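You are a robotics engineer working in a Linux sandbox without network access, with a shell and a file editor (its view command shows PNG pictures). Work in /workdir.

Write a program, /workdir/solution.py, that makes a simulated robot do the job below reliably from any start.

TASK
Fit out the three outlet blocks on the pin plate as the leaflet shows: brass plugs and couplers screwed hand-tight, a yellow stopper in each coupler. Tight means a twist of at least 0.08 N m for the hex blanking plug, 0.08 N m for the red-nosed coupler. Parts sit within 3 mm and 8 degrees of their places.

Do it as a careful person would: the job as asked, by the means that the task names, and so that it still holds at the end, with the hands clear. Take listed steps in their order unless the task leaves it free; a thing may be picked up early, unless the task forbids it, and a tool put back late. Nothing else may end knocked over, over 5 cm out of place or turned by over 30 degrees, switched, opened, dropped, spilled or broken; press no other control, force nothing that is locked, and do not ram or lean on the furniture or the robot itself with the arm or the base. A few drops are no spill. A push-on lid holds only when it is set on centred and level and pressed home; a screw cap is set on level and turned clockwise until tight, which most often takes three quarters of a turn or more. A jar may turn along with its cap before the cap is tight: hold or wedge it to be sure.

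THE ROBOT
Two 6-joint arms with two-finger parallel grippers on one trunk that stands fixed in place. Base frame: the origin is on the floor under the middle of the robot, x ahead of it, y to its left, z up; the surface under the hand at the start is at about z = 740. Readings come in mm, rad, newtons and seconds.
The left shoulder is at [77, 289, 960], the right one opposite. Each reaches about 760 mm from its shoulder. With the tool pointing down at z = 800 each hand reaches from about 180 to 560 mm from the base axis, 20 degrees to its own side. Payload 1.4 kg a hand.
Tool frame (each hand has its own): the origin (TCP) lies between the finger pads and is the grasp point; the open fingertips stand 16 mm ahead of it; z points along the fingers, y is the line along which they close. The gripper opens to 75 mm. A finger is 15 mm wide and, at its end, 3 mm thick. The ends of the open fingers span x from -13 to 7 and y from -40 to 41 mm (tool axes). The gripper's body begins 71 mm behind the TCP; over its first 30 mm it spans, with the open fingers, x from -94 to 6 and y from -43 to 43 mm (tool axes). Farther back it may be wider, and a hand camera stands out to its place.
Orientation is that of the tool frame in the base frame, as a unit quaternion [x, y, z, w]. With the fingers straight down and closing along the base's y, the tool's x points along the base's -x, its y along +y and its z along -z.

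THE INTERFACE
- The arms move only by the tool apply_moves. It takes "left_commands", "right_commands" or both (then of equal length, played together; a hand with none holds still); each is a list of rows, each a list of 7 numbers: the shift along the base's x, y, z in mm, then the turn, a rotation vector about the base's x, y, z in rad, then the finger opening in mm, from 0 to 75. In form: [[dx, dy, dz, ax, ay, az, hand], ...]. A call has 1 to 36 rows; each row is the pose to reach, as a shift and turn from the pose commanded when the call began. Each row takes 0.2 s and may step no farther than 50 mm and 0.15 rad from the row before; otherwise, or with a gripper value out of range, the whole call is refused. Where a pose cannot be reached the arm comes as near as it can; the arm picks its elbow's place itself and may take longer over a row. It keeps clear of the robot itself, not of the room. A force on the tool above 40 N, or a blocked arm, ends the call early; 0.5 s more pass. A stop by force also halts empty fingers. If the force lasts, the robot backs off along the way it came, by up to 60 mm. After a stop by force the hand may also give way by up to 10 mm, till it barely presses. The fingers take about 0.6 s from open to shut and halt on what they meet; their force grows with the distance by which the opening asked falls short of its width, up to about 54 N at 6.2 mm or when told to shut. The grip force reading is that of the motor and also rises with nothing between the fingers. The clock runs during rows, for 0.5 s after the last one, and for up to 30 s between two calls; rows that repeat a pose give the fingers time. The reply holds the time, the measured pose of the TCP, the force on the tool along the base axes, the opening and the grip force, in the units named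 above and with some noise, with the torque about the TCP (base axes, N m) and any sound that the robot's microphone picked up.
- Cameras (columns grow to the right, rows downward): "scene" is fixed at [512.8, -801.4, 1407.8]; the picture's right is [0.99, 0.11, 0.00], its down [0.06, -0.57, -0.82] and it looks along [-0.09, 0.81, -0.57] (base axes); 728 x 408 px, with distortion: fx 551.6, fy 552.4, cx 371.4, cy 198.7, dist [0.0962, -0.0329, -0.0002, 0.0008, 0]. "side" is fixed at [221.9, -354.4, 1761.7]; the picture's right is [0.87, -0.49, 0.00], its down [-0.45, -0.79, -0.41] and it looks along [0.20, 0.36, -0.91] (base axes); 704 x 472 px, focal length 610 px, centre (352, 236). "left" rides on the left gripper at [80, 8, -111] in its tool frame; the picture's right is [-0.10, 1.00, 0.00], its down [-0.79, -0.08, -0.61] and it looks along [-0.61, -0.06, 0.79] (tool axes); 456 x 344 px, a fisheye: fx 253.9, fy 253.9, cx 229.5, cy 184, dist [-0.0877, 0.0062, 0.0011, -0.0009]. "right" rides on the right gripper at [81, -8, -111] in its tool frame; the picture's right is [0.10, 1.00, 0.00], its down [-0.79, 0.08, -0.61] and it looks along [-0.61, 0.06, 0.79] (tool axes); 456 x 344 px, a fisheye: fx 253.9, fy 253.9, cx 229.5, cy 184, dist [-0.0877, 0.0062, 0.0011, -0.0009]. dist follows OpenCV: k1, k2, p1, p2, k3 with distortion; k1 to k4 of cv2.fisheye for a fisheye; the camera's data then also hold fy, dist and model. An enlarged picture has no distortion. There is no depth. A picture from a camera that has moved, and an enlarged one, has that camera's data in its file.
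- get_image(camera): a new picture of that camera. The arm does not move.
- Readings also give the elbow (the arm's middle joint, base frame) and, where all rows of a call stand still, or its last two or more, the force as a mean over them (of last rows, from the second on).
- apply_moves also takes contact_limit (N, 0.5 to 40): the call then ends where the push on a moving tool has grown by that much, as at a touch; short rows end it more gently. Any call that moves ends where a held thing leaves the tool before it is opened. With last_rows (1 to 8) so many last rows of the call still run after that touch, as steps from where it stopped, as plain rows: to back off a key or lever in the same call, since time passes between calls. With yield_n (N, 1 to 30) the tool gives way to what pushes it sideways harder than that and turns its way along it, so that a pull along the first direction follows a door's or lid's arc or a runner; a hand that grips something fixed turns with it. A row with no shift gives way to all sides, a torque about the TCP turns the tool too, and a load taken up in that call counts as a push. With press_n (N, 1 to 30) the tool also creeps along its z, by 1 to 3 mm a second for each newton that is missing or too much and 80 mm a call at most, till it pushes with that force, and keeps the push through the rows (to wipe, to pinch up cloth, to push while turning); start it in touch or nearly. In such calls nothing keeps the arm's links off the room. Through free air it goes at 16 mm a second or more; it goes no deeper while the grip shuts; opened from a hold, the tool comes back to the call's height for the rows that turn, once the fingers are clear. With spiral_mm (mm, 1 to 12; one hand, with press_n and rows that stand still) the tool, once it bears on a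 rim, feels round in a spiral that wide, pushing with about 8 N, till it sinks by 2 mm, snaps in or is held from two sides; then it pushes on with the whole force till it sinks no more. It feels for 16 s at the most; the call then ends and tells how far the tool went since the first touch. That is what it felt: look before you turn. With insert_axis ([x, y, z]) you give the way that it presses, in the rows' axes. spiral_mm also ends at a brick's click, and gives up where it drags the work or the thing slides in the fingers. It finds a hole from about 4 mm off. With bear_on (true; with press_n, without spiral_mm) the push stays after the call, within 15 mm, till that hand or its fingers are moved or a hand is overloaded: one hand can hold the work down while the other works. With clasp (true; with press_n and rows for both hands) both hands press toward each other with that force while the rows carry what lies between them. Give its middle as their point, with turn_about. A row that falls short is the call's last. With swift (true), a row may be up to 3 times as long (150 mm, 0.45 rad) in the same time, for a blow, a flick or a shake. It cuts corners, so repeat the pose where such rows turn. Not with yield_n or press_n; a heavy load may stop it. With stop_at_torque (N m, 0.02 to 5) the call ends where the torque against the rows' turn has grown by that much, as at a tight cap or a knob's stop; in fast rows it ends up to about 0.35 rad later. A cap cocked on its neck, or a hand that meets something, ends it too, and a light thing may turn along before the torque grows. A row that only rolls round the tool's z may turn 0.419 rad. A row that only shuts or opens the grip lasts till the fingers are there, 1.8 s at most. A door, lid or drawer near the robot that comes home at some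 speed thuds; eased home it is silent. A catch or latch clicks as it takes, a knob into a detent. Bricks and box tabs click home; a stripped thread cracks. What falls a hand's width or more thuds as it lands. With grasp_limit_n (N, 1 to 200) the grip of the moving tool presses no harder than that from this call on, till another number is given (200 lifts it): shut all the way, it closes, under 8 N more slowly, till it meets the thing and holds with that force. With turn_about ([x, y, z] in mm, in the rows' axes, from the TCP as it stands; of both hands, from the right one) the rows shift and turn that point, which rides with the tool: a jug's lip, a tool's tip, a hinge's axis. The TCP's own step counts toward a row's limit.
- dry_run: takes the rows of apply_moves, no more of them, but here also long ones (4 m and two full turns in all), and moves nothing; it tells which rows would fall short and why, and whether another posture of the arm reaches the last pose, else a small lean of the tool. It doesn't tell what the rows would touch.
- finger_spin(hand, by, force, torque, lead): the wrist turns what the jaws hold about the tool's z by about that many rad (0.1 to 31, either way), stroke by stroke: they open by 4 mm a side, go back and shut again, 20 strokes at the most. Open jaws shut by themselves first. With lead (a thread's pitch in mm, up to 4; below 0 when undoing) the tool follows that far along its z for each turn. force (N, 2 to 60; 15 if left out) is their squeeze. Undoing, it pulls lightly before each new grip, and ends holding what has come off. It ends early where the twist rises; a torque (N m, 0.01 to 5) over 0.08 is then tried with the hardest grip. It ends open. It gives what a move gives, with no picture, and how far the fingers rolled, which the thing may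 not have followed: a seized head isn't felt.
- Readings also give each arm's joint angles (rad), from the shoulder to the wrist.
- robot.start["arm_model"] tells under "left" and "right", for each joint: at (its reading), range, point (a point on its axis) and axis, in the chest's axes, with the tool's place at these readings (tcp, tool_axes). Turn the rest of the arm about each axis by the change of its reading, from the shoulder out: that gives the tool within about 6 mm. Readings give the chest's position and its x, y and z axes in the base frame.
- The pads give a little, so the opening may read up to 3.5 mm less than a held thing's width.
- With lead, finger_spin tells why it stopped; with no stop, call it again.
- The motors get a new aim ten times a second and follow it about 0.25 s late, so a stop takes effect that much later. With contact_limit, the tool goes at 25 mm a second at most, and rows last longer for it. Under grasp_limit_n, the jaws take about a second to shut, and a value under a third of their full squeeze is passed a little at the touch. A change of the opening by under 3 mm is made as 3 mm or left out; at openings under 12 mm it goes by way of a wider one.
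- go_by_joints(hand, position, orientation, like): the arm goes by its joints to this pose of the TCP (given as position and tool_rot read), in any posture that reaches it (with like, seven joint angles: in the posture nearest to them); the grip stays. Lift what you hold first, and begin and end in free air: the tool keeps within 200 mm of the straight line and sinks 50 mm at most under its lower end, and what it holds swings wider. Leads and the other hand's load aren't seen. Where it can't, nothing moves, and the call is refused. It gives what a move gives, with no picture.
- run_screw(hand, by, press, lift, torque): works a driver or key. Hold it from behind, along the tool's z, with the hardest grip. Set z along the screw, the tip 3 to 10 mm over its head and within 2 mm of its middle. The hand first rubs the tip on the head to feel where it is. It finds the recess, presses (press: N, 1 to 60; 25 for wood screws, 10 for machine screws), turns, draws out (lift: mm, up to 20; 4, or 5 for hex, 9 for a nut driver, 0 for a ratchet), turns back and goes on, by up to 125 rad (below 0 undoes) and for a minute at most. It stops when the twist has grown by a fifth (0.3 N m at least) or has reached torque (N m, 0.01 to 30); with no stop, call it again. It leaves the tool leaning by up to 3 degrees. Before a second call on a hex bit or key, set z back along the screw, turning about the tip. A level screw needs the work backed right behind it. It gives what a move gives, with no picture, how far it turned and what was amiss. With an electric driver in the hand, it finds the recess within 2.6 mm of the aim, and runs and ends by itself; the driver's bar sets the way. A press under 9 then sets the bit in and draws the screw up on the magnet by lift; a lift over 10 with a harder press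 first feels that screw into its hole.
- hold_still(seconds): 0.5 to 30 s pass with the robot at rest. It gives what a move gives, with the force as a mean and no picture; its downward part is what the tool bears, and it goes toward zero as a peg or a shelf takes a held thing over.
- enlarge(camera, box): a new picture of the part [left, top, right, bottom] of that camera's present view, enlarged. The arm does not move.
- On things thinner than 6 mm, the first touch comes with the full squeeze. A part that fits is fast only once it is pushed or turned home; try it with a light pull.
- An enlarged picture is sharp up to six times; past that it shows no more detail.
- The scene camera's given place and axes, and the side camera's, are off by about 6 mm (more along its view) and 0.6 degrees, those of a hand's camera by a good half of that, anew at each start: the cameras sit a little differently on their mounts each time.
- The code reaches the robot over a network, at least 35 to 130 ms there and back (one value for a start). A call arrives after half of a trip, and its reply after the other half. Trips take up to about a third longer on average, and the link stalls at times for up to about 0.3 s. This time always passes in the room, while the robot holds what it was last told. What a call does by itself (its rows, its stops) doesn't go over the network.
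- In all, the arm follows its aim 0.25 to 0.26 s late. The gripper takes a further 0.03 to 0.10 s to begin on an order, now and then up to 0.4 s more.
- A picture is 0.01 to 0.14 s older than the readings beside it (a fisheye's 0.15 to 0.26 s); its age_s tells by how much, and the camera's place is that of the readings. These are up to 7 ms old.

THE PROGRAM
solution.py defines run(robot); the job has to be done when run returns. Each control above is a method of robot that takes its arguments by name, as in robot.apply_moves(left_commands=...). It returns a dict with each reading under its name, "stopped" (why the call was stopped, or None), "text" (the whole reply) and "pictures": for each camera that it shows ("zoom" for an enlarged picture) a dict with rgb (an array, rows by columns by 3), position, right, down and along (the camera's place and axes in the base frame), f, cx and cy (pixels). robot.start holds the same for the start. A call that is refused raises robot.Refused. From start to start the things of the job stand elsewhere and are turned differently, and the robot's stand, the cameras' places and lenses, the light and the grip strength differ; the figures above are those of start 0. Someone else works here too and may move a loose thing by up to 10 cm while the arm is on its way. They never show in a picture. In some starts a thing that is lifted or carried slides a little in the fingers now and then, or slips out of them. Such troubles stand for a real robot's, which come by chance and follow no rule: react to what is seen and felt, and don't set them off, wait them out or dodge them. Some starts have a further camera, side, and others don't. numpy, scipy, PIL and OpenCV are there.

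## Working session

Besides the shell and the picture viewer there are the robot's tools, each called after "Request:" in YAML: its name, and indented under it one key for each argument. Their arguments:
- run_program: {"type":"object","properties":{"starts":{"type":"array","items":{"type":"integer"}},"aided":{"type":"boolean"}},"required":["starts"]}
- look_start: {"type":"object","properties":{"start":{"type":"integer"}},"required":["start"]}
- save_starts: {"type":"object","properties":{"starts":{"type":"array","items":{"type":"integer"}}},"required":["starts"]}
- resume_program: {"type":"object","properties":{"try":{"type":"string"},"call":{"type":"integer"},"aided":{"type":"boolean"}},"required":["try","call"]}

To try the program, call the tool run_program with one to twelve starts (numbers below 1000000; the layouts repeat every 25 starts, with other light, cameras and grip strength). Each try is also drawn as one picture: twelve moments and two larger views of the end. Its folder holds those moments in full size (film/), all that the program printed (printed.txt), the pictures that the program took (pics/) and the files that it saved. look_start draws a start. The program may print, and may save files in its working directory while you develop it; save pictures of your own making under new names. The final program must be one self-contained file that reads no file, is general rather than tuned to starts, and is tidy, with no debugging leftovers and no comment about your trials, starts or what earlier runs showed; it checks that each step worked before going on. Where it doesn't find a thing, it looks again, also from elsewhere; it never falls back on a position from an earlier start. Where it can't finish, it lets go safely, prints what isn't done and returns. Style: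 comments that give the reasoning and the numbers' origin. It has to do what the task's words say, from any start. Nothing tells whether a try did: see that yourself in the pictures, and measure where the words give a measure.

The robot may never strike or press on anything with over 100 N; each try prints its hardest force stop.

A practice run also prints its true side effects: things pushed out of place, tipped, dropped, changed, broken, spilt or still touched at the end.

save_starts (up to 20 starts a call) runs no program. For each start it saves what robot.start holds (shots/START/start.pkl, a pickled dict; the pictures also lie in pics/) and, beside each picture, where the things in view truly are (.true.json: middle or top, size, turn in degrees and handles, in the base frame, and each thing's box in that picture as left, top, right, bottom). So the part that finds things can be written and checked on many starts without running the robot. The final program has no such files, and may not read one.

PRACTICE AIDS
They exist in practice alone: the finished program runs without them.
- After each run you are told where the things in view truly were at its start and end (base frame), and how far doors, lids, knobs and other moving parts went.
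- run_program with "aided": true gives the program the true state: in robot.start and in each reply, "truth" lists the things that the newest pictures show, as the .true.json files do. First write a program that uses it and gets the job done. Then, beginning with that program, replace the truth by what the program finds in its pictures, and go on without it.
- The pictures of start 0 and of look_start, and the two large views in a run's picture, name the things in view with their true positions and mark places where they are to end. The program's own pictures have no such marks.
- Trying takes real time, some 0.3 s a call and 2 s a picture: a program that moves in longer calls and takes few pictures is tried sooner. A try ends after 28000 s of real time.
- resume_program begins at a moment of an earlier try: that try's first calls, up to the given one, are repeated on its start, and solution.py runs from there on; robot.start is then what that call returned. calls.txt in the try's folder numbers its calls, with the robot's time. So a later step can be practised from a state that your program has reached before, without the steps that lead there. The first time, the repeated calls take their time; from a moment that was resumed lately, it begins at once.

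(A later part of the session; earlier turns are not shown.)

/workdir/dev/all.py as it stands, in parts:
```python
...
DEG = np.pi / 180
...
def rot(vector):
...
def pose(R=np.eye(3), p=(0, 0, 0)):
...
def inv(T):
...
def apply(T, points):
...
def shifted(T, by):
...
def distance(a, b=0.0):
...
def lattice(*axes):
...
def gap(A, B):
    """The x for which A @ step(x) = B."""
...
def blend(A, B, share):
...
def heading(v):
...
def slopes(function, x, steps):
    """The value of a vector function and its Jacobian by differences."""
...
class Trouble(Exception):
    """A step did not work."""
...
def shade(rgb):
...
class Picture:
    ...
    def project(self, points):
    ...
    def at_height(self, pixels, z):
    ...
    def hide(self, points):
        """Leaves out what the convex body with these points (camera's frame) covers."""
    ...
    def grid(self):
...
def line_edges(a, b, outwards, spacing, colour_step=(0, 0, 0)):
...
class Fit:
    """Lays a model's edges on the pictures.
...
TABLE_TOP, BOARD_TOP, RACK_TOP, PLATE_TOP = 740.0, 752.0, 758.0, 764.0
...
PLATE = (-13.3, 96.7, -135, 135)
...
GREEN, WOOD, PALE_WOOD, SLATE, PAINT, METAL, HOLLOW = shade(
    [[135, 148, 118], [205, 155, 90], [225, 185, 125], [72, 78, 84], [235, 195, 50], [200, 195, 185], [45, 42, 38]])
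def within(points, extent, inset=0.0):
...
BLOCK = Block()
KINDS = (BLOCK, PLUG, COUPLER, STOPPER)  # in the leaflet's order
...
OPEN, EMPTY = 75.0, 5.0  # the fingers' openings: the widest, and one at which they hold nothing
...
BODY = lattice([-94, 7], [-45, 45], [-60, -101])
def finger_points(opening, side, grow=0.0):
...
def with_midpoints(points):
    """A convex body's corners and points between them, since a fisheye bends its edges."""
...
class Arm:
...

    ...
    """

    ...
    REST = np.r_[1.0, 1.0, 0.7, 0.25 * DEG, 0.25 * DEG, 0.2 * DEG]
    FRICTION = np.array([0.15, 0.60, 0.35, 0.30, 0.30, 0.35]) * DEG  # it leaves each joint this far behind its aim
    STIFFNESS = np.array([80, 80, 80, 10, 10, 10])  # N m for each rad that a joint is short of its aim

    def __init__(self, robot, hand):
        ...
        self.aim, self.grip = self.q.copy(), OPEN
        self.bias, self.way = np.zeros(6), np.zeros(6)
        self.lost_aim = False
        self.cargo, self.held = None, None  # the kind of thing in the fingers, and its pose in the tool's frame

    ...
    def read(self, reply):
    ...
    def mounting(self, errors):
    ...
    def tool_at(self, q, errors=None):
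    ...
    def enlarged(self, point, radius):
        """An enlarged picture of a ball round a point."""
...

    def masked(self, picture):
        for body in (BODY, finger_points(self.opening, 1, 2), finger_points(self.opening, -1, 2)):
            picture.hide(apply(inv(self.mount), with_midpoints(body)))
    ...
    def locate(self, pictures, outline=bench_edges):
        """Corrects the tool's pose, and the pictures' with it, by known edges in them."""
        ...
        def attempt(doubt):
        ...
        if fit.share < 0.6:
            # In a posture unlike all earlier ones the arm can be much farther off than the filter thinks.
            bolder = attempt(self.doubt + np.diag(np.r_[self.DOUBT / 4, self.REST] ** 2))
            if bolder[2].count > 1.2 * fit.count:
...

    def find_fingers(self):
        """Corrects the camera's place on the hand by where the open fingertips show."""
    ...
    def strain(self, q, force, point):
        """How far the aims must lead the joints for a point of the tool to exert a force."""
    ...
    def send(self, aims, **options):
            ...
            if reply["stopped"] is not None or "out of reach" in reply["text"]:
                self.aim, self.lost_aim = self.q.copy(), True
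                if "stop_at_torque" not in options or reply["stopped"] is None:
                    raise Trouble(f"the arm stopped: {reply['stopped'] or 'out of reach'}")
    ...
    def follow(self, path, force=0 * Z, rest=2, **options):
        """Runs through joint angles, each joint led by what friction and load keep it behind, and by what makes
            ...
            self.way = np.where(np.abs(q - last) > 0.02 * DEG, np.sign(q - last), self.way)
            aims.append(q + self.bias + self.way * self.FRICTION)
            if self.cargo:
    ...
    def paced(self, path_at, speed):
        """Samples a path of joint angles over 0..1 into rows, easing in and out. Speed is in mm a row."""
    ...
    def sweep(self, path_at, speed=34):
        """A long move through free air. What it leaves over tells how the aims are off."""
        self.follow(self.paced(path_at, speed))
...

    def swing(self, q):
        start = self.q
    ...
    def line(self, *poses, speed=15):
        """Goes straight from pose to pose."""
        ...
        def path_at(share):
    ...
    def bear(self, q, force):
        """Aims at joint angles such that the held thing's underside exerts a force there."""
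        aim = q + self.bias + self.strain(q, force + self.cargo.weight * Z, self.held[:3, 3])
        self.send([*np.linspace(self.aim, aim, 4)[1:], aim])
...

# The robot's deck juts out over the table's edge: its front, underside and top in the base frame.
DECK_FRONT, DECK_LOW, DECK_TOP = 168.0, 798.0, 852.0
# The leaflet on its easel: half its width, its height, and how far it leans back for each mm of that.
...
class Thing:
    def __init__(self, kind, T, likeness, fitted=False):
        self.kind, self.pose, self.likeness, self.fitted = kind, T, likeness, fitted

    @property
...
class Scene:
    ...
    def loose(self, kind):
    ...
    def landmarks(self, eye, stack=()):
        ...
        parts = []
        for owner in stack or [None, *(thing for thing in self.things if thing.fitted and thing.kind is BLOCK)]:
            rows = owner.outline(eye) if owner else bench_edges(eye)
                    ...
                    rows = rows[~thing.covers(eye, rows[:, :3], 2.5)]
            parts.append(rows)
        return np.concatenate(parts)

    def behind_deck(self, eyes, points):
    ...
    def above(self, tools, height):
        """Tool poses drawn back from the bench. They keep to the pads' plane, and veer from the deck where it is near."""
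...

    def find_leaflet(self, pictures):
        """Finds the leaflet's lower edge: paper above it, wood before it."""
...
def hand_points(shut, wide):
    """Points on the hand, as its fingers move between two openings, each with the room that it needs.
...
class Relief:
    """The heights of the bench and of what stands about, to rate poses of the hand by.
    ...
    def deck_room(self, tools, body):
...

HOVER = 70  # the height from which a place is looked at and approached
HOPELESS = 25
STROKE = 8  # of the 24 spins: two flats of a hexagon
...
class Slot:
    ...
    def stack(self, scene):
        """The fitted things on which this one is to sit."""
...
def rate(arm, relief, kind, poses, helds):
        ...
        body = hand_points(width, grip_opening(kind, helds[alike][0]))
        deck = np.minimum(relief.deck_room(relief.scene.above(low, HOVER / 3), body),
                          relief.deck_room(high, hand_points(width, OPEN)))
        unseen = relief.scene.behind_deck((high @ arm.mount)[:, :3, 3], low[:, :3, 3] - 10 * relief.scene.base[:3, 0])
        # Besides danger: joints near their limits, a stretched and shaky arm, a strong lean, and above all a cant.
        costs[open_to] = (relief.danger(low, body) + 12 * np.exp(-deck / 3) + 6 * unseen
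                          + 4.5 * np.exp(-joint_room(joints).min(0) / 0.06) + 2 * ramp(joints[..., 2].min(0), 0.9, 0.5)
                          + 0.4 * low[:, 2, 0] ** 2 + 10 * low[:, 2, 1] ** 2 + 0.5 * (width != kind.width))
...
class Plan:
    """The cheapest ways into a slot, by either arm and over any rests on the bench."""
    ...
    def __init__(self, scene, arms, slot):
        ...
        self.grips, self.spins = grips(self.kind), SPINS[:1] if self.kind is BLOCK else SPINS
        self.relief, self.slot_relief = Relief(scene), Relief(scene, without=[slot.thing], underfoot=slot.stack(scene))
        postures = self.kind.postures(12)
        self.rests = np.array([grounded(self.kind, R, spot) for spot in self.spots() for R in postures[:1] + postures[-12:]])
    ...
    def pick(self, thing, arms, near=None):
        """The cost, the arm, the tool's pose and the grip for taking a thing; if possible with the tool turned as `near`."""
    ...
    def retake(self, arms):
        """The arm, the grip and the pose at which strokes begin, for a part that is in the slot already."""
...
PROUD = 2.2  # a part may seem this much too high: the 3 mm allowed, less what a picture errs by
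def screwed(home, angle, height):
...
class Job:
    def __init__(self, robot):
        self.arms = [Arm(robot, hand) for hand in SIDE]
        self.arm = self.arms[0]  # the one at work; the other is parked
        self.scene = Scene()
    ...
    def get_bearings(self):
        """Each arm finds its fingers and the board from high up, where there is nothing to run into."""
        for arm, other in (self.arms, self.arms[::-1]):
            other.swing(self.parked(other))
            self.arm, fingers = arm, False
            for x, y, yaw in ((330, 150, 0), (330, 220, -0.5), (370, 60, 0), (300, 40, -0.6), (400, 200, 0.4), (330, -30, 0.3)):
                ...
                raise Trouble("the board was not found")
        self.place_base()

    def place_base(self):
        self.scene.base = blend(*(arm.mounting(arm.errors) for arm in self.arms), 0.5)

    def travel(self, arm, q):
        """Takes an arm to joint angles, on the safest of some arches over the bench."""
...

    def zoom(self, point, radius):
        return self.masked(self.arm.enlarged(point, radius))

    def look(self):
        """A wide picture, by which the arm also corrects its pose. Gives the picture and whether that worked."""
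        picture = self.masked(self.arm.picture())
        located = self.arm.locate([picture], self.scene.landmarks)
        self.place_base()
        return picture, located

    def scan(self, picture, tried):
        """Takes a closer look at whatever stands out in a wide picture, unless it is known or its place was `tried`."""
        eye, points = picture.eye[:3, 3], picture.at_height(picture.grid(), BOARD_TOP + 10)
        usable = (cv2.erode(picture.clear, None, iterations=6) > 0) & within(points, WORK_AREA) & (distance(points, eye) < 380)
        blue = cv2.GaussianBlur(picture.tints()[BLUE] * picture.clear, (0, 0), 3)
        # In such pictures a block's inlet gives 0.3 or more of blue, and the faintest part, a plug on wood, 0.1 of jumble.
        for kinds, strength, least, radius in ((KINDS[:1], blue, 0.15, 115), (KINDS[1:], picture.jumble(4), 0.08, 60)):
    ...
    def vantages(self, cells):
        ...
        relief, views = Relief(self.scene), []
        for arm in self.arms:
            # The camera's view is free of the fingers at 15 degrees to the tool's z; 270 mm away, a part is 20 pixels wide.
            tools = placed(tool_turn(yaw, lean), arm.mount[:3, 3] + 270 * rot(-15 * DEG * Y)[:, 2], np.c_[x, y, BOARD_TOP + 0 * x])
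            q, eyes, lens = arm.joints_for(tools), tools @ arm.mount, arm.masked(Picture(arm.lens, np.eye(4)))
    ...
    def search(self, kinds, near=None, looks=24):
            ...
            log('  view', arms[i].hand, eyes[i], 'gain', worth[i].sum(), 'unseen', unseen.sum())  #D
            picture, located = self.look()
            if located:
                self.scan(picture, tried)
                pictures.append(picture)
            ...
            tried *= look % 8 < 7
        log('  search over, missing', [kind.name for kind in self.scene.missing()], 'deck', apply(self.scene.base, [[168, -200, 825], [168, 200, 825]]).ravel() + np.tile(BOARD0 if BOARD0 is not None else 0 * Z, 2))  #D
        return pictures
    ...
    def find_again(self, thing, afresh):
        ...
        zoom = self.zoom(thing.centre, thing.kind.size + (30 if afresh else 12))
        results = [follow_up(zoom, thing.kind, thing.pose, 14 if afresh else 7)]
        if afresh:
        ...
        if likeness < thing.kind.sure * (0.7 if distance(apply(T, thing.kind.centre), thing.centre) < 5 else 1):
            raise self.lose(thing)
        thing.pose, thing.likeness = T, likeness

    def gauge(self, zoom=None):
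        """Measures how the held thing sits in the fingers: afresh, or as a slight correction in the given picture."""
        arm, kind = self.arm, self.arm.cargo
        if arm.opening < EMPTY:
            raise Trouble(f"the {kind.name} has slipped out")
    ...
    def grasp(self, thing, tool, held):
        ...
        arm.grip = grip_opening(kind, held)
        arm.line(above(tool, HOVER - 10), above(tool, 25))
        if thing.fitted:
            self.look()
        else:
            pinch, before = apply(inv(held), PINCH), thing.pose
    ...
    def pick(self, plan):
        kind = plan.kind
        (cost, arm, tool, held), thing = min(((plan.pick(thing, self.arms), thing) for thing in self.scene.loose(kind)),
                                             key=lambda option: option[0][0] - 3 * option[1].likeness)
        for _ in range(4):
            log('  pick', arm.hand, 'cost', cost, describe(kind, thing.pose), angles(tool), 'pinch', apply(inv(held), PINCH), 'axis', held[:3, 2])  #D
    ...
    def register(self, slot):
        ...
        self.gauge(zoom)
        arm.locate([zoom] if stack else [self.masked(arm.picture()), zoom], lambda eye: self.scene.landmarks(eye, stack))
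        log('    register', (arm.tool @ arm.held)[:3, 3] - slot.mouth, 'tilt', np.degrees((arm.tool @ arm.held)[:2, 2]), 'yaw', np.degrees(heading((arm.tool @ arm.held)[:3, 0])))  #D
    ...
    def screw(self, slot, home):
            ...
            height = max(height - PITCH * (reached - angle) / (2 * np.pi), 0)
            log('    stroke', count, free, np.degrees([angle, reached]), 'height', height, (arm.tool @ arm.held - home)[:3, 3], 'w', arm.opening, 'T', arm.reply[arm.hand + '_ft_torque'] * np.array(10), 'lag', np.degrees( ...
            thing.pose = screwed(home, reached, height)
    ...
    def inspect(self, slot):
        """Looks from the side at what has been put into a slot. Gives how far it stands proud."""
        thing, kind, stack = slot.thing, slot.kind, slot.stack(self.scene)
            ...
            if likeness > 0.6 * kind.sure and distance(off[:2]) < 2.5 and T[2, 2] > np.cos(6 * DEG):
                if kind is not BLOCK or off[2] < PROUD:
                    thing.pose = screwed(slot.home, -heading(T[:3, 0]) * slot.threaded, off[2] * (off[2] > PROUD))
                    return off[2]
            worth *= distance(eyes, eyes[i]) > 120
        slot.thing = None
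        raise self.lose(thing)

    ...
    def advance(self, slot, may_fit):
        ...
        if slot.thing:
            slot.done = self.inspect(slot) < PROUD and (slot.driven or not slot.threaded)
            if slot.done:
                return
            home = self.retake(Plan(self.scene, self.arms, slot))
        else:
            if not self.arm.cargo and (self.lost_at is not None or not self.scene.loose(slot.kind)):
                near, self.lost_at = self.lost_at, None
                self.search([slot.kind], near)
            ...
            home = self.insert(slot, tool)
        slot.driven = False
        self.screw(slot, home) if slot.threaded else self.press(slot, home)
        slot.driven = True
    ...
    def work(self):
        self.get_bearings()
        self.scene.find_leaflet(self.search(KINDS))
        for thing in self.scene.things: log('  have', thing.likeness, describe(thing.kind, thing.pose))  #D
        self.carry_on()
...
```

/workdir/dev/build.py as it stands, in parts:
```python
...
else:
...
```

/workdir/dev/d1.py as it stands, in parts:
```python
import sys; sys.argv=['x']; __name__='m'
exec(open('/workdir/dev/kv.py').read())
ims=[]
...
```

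View /tmp/kv.png

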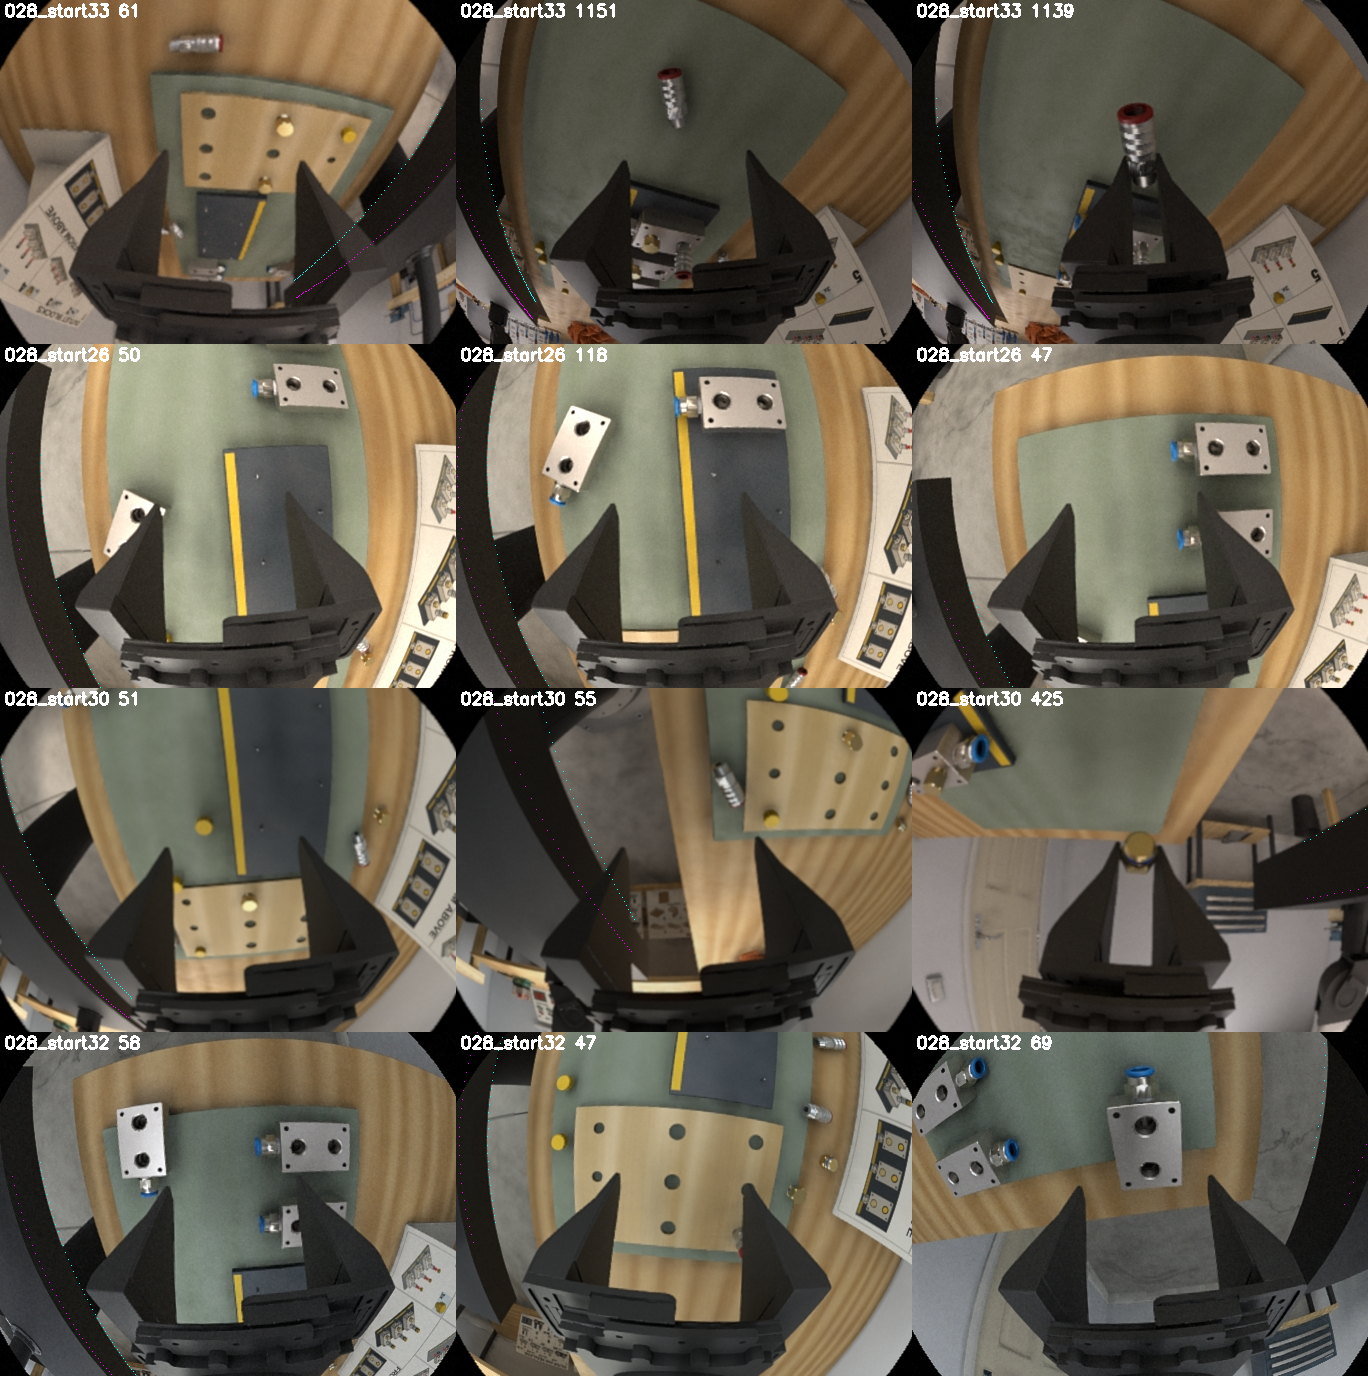

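```bash
cd /workdir && cat > dev/d2.py <<'E'
import sys; sys.argv=['x']; __name__='m'
exec(open('/workdir/dev/kv.py').read())
DARK=shade([35,33,32])
def deck_edges(eye):
    z=DECK_LOW if eye[0]>DECK_FRONT else DECK_TOP
    return line_edges([DECK_FRONT,-340,z],[DECK_FRONT,340,z],X+(z-eye[2])*0*Z,8,GREEN-DARK)
for run in sorted(glob.glob('/workdir/runs/028_*')):
    run=run.split('/')[-1]; out=[]
    for d in load(run):
        if d['tag']!='locate' or 'dist' not in d or not d['ok']: continue
        P=pic(d,False)
        for body in (BODY, finger_points(d['opening'], 1, 2), finger_points(d['opening'], -1, 2)): P.hide(apply(inv(d['mount']), with_midpoints(body)))
        r=[]
        for off in (-10,10):
            base=pose(p=-d['board']+off*X)
            try: f=Fit([P],deck_edges,base,np.diag([10,0,0,0,0,.5*DEG])[:,[0,5]],(30,18,10,5,3),noise=1)
            except Exception as e: print(repr(e)); continue
            eye=P.eye[:3,3]+d['board']
            if f.count>=10: r.append('%.1f(%d,%.1f)'%(apply(f.pose,[DECK_FRONT,eye[1],800])[0]+d['board'][0],f.count,f.share))
        if r: out.append('t%d e%d,%d %s'%(d['t'],eye[0],eye[2],' '.join(r)))
    print(run); print('  '+'\n  '.join(out[:14]))
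E
python3 dev/d2.py
```

```text
028_start25
  t30 e346,1006 165.3(30,0.7) 165.3(30,0.7)
  t51 e399,1010 164.6(22,0.6) 164.6(22,0.6)
  t55 e467,981 167.5(21,0.6) 167.7(21,0.6)
  t60 e322,985 165.6(34,1.0) 165.8(34,1.0)
028_start26
  t33 e357,1012 165.4(25,0.7) 165.4(25,0.7)
  t47 e398,1010 165.4(15,0.7) 165.1(15,0.7)
  t50 e394,1013 166.3(27,0.7) 166.3(27,0.7)
  t60 e353,1013 165.4(28,0.7) 165.4(28,0.7)
  t118 e389,1001 166.4(31,0.7) 166.4(31,0.7)
028_start27
  t27 e350,1008 165.0(28,0.7) 165.1(28,0.7)
  t32 e345,1008 164.8(29,0.7) 164.9(29,0.7)
  t50 e398,1012 165.7(18,0.5) 165.6(18,0.5)
  t54 e470,983 168.3(20,0.6) 168.4(21,0.6)
  t59 e368,1010 166.2(65,0.8) 166.3(65,0.8)
  t70 e395,1010 165.4(17,0.5) 165.3(17,0.5)
  t73 e318,987 164.1(16,0.6) 164.1(16,0.6)
  t80 e196,981 162.8(32,1.0) 162.8(32,1.0)
  t101 e179,1017 159.7(14,0.5) 187.1(25,0.9)
  t155 e399,978 166.7(47,1.0) 166.9(48,1.0)
  t157 e403,987 167.4(42,1.0) 167.8(42,1.0)
  t161 e286,1011 163.5(49,0.7) 163.5(49,0.7)
  t169 e402,987 166.9(52,1.0) 167.3(52,1.0)
  t171 e403,987 166.9(52,1.0) 167.2(52,1.0)
028_start28
  t24 e300,1010 164.5(22,0.7) 164.5(22,0.7)
  t57 e397,1019 166.0(21,0.7) 166.1(21,0.7)
  t82 e479,991 170.7(33,1.0) 172.2(33,1.0)
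  t87 e400,988 166.6(28,0.9) 166.8(28,0.9)
  t92 e321,1020 164.2(54,0.8) 164.2(54,0.8)
  t101 e391,1021 165.6(58,0.8) 165.6(58,0.8)
  t106 e393,1014 165.2(19,0.6) 165.1(19,0.6)
  t109 e390,1013 165.8(37,0.7) 165.8(37,0.7)
  t113 e392,988 166.1(31,0.9) 166.2(31,0.9)
  t176 e254,989 162.4(25,1.0) 162.5(25,1.0)
028_start30
  t43 e450,1008 161.4(18,0.6) 161.2(18,0.6)
  t47 e438,1004 165.4(25,0.6) 165.5(25,0.6)
  t51 e438,1004 166.4(17,0.5) 166.4(17,0.5)
  t55 e277,977 162.6(18,0.8) 162.6(18,0.8)
  t425 e325,870 171.5(14,0.9) 172.0(14,0.9)
  t428 e326,815 183.8(16,1.0) 185.2(16,1.0)
  t439 e325,867 169.8(14,0.9) 170.3(14,0.9)
  t455 e314,970 164.2(20,0.8) 164.2(20,0.8)
  t458 e317,928 164.8(16,1.0) 164.9(16,1.0)
028_start32
  t27 e352,1008 165.2(27,0.7) 165.2(26,0.7)
  t43 e397,1011 166.5(32,0.8) 166.7(32,0.8)
  t47 e396,1022 166.2(24,1.0) 166.4(24,1.0)
  t58 e398,1019 164.8(24,0.7) 164.8(24,0.7)
  t69 e294,940 164.7(13,1.0) 164.9(13,1.0)
  t72 e290,897 166.2(11,1.0) 166.6(11,1.0)
028_start33
  t17 e327,1014 164.7(27,1.0) 164.8(27,1.0)
  t25 e251,1013 164.1(50,0.8) 164.1(50,0.8)
  t36 e377,1016 165.8(22,0.6) 165.9(22,0.6)
  t49 e348,1018 165.4(11,1.0) 165.1(11,1.0)
  t61 e422,982 167.2(15,0.5) 167.0(15,0.5)
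  t152 e196,978 165.0(10,0.3)
  t155 e157,935 174.2(21,0.9)
  t170 e392,982 165.3(10,1.0) 165.6(11,1.0)
  t183 e393,986 165.2(10,1.0) 165.5(11,1.0)
  t193 e409,954 167.9(13,0.4) 167.6(13,0.4)
  t196 e408,909 170.2(16,0.5) 170.1(17,0.5)
  t424 e317,922 165.8(21,0.6) 165.8(21,0.6)
  t437 e320,922 165.7(33,0.8) 165.7(33,0.8)
  t452 e256,960 164.5(27,0.9) 164.5(27,0.9)
028_start38
  t25 e349,1008 165.3(29,0.7) 165.3(29,0.7)
  t47 e404,1011 164.7(18,0.6) 164.5(18,0.6)
  t51 e389,1012 165.8(35,0.7) 165.9(35,0.7)
  t56 e322,1019 164.7(16,0.6) 164.7(16,0.5)
  t65 e393,1008 165.9(16,0.5) 165.8(16,0.5)
  t125 e426,1001 166.7(40,1.0) 167.3(40,1.0)
```

```bash
cd /workdir && cat > dev/d1.py <<'E'
import sys; sys.argv=['x']; __name__='m'
exec(open('/workdir/dev/kv.py').read())
ims=[]
for run,ts in (('028_start33',(152,155,1599,1602)),('028_start27',(80,101))):
    for d in [d for d in load(run) if d['tag']=='locate' and 'dist' in d and int(d['t']) in ts]:
        P=pic(d,False); im=np.clip(255*(P.rgb/255.)**.6,0,255).astype(np.uint8)
        for z in (852,795):
            pts=np.c_[np.full(60,162.3),np.linspace(-360,360,60),np.full(60,z)]-d['board']; dots(im,P.project(pts),(255,0,255) if z>800 else (0,255,255),1)
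        cv2.putText(im,'%s %d %s'%(run,d['t'],(P.eye[:3,3]+d['board']).round()),(4,16),0,.5,(255,255,255),2); ims.append(im)
save('/tmp/kv.png',ims,3)
E
python3 dev/d1.py
```

```text
(no output)
```

View /tmp/kv.png

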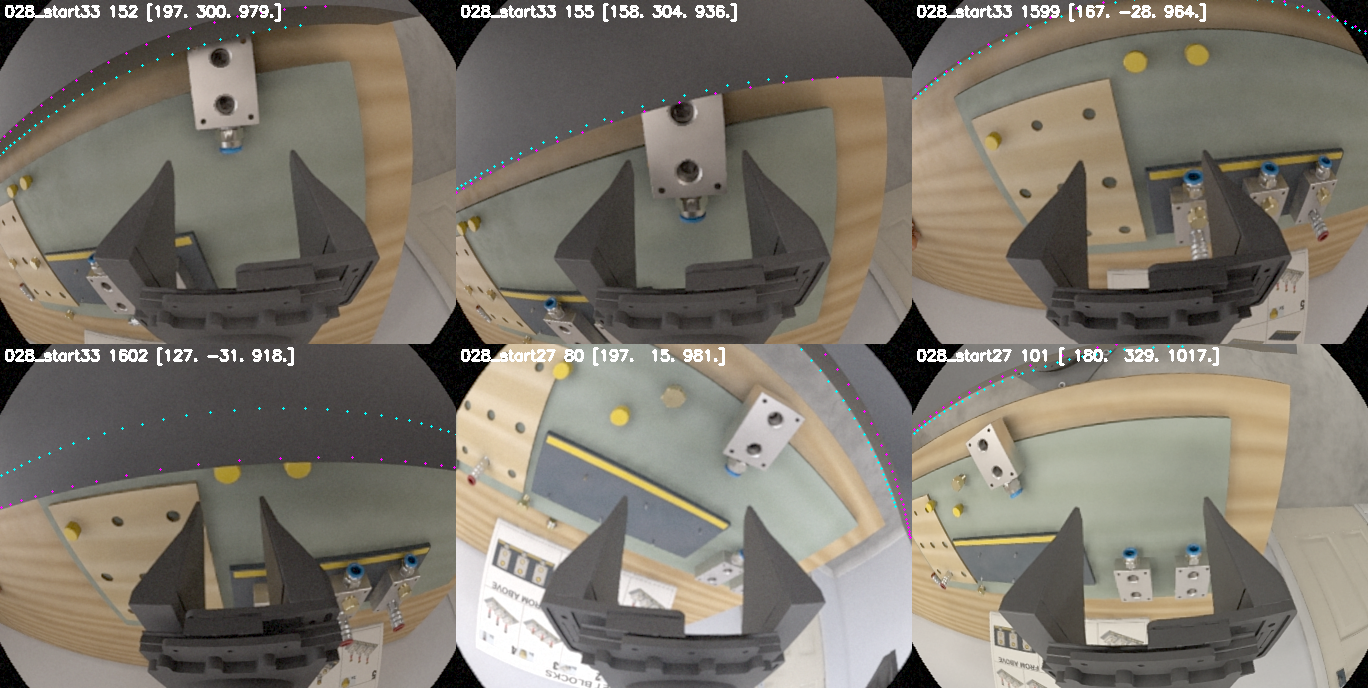

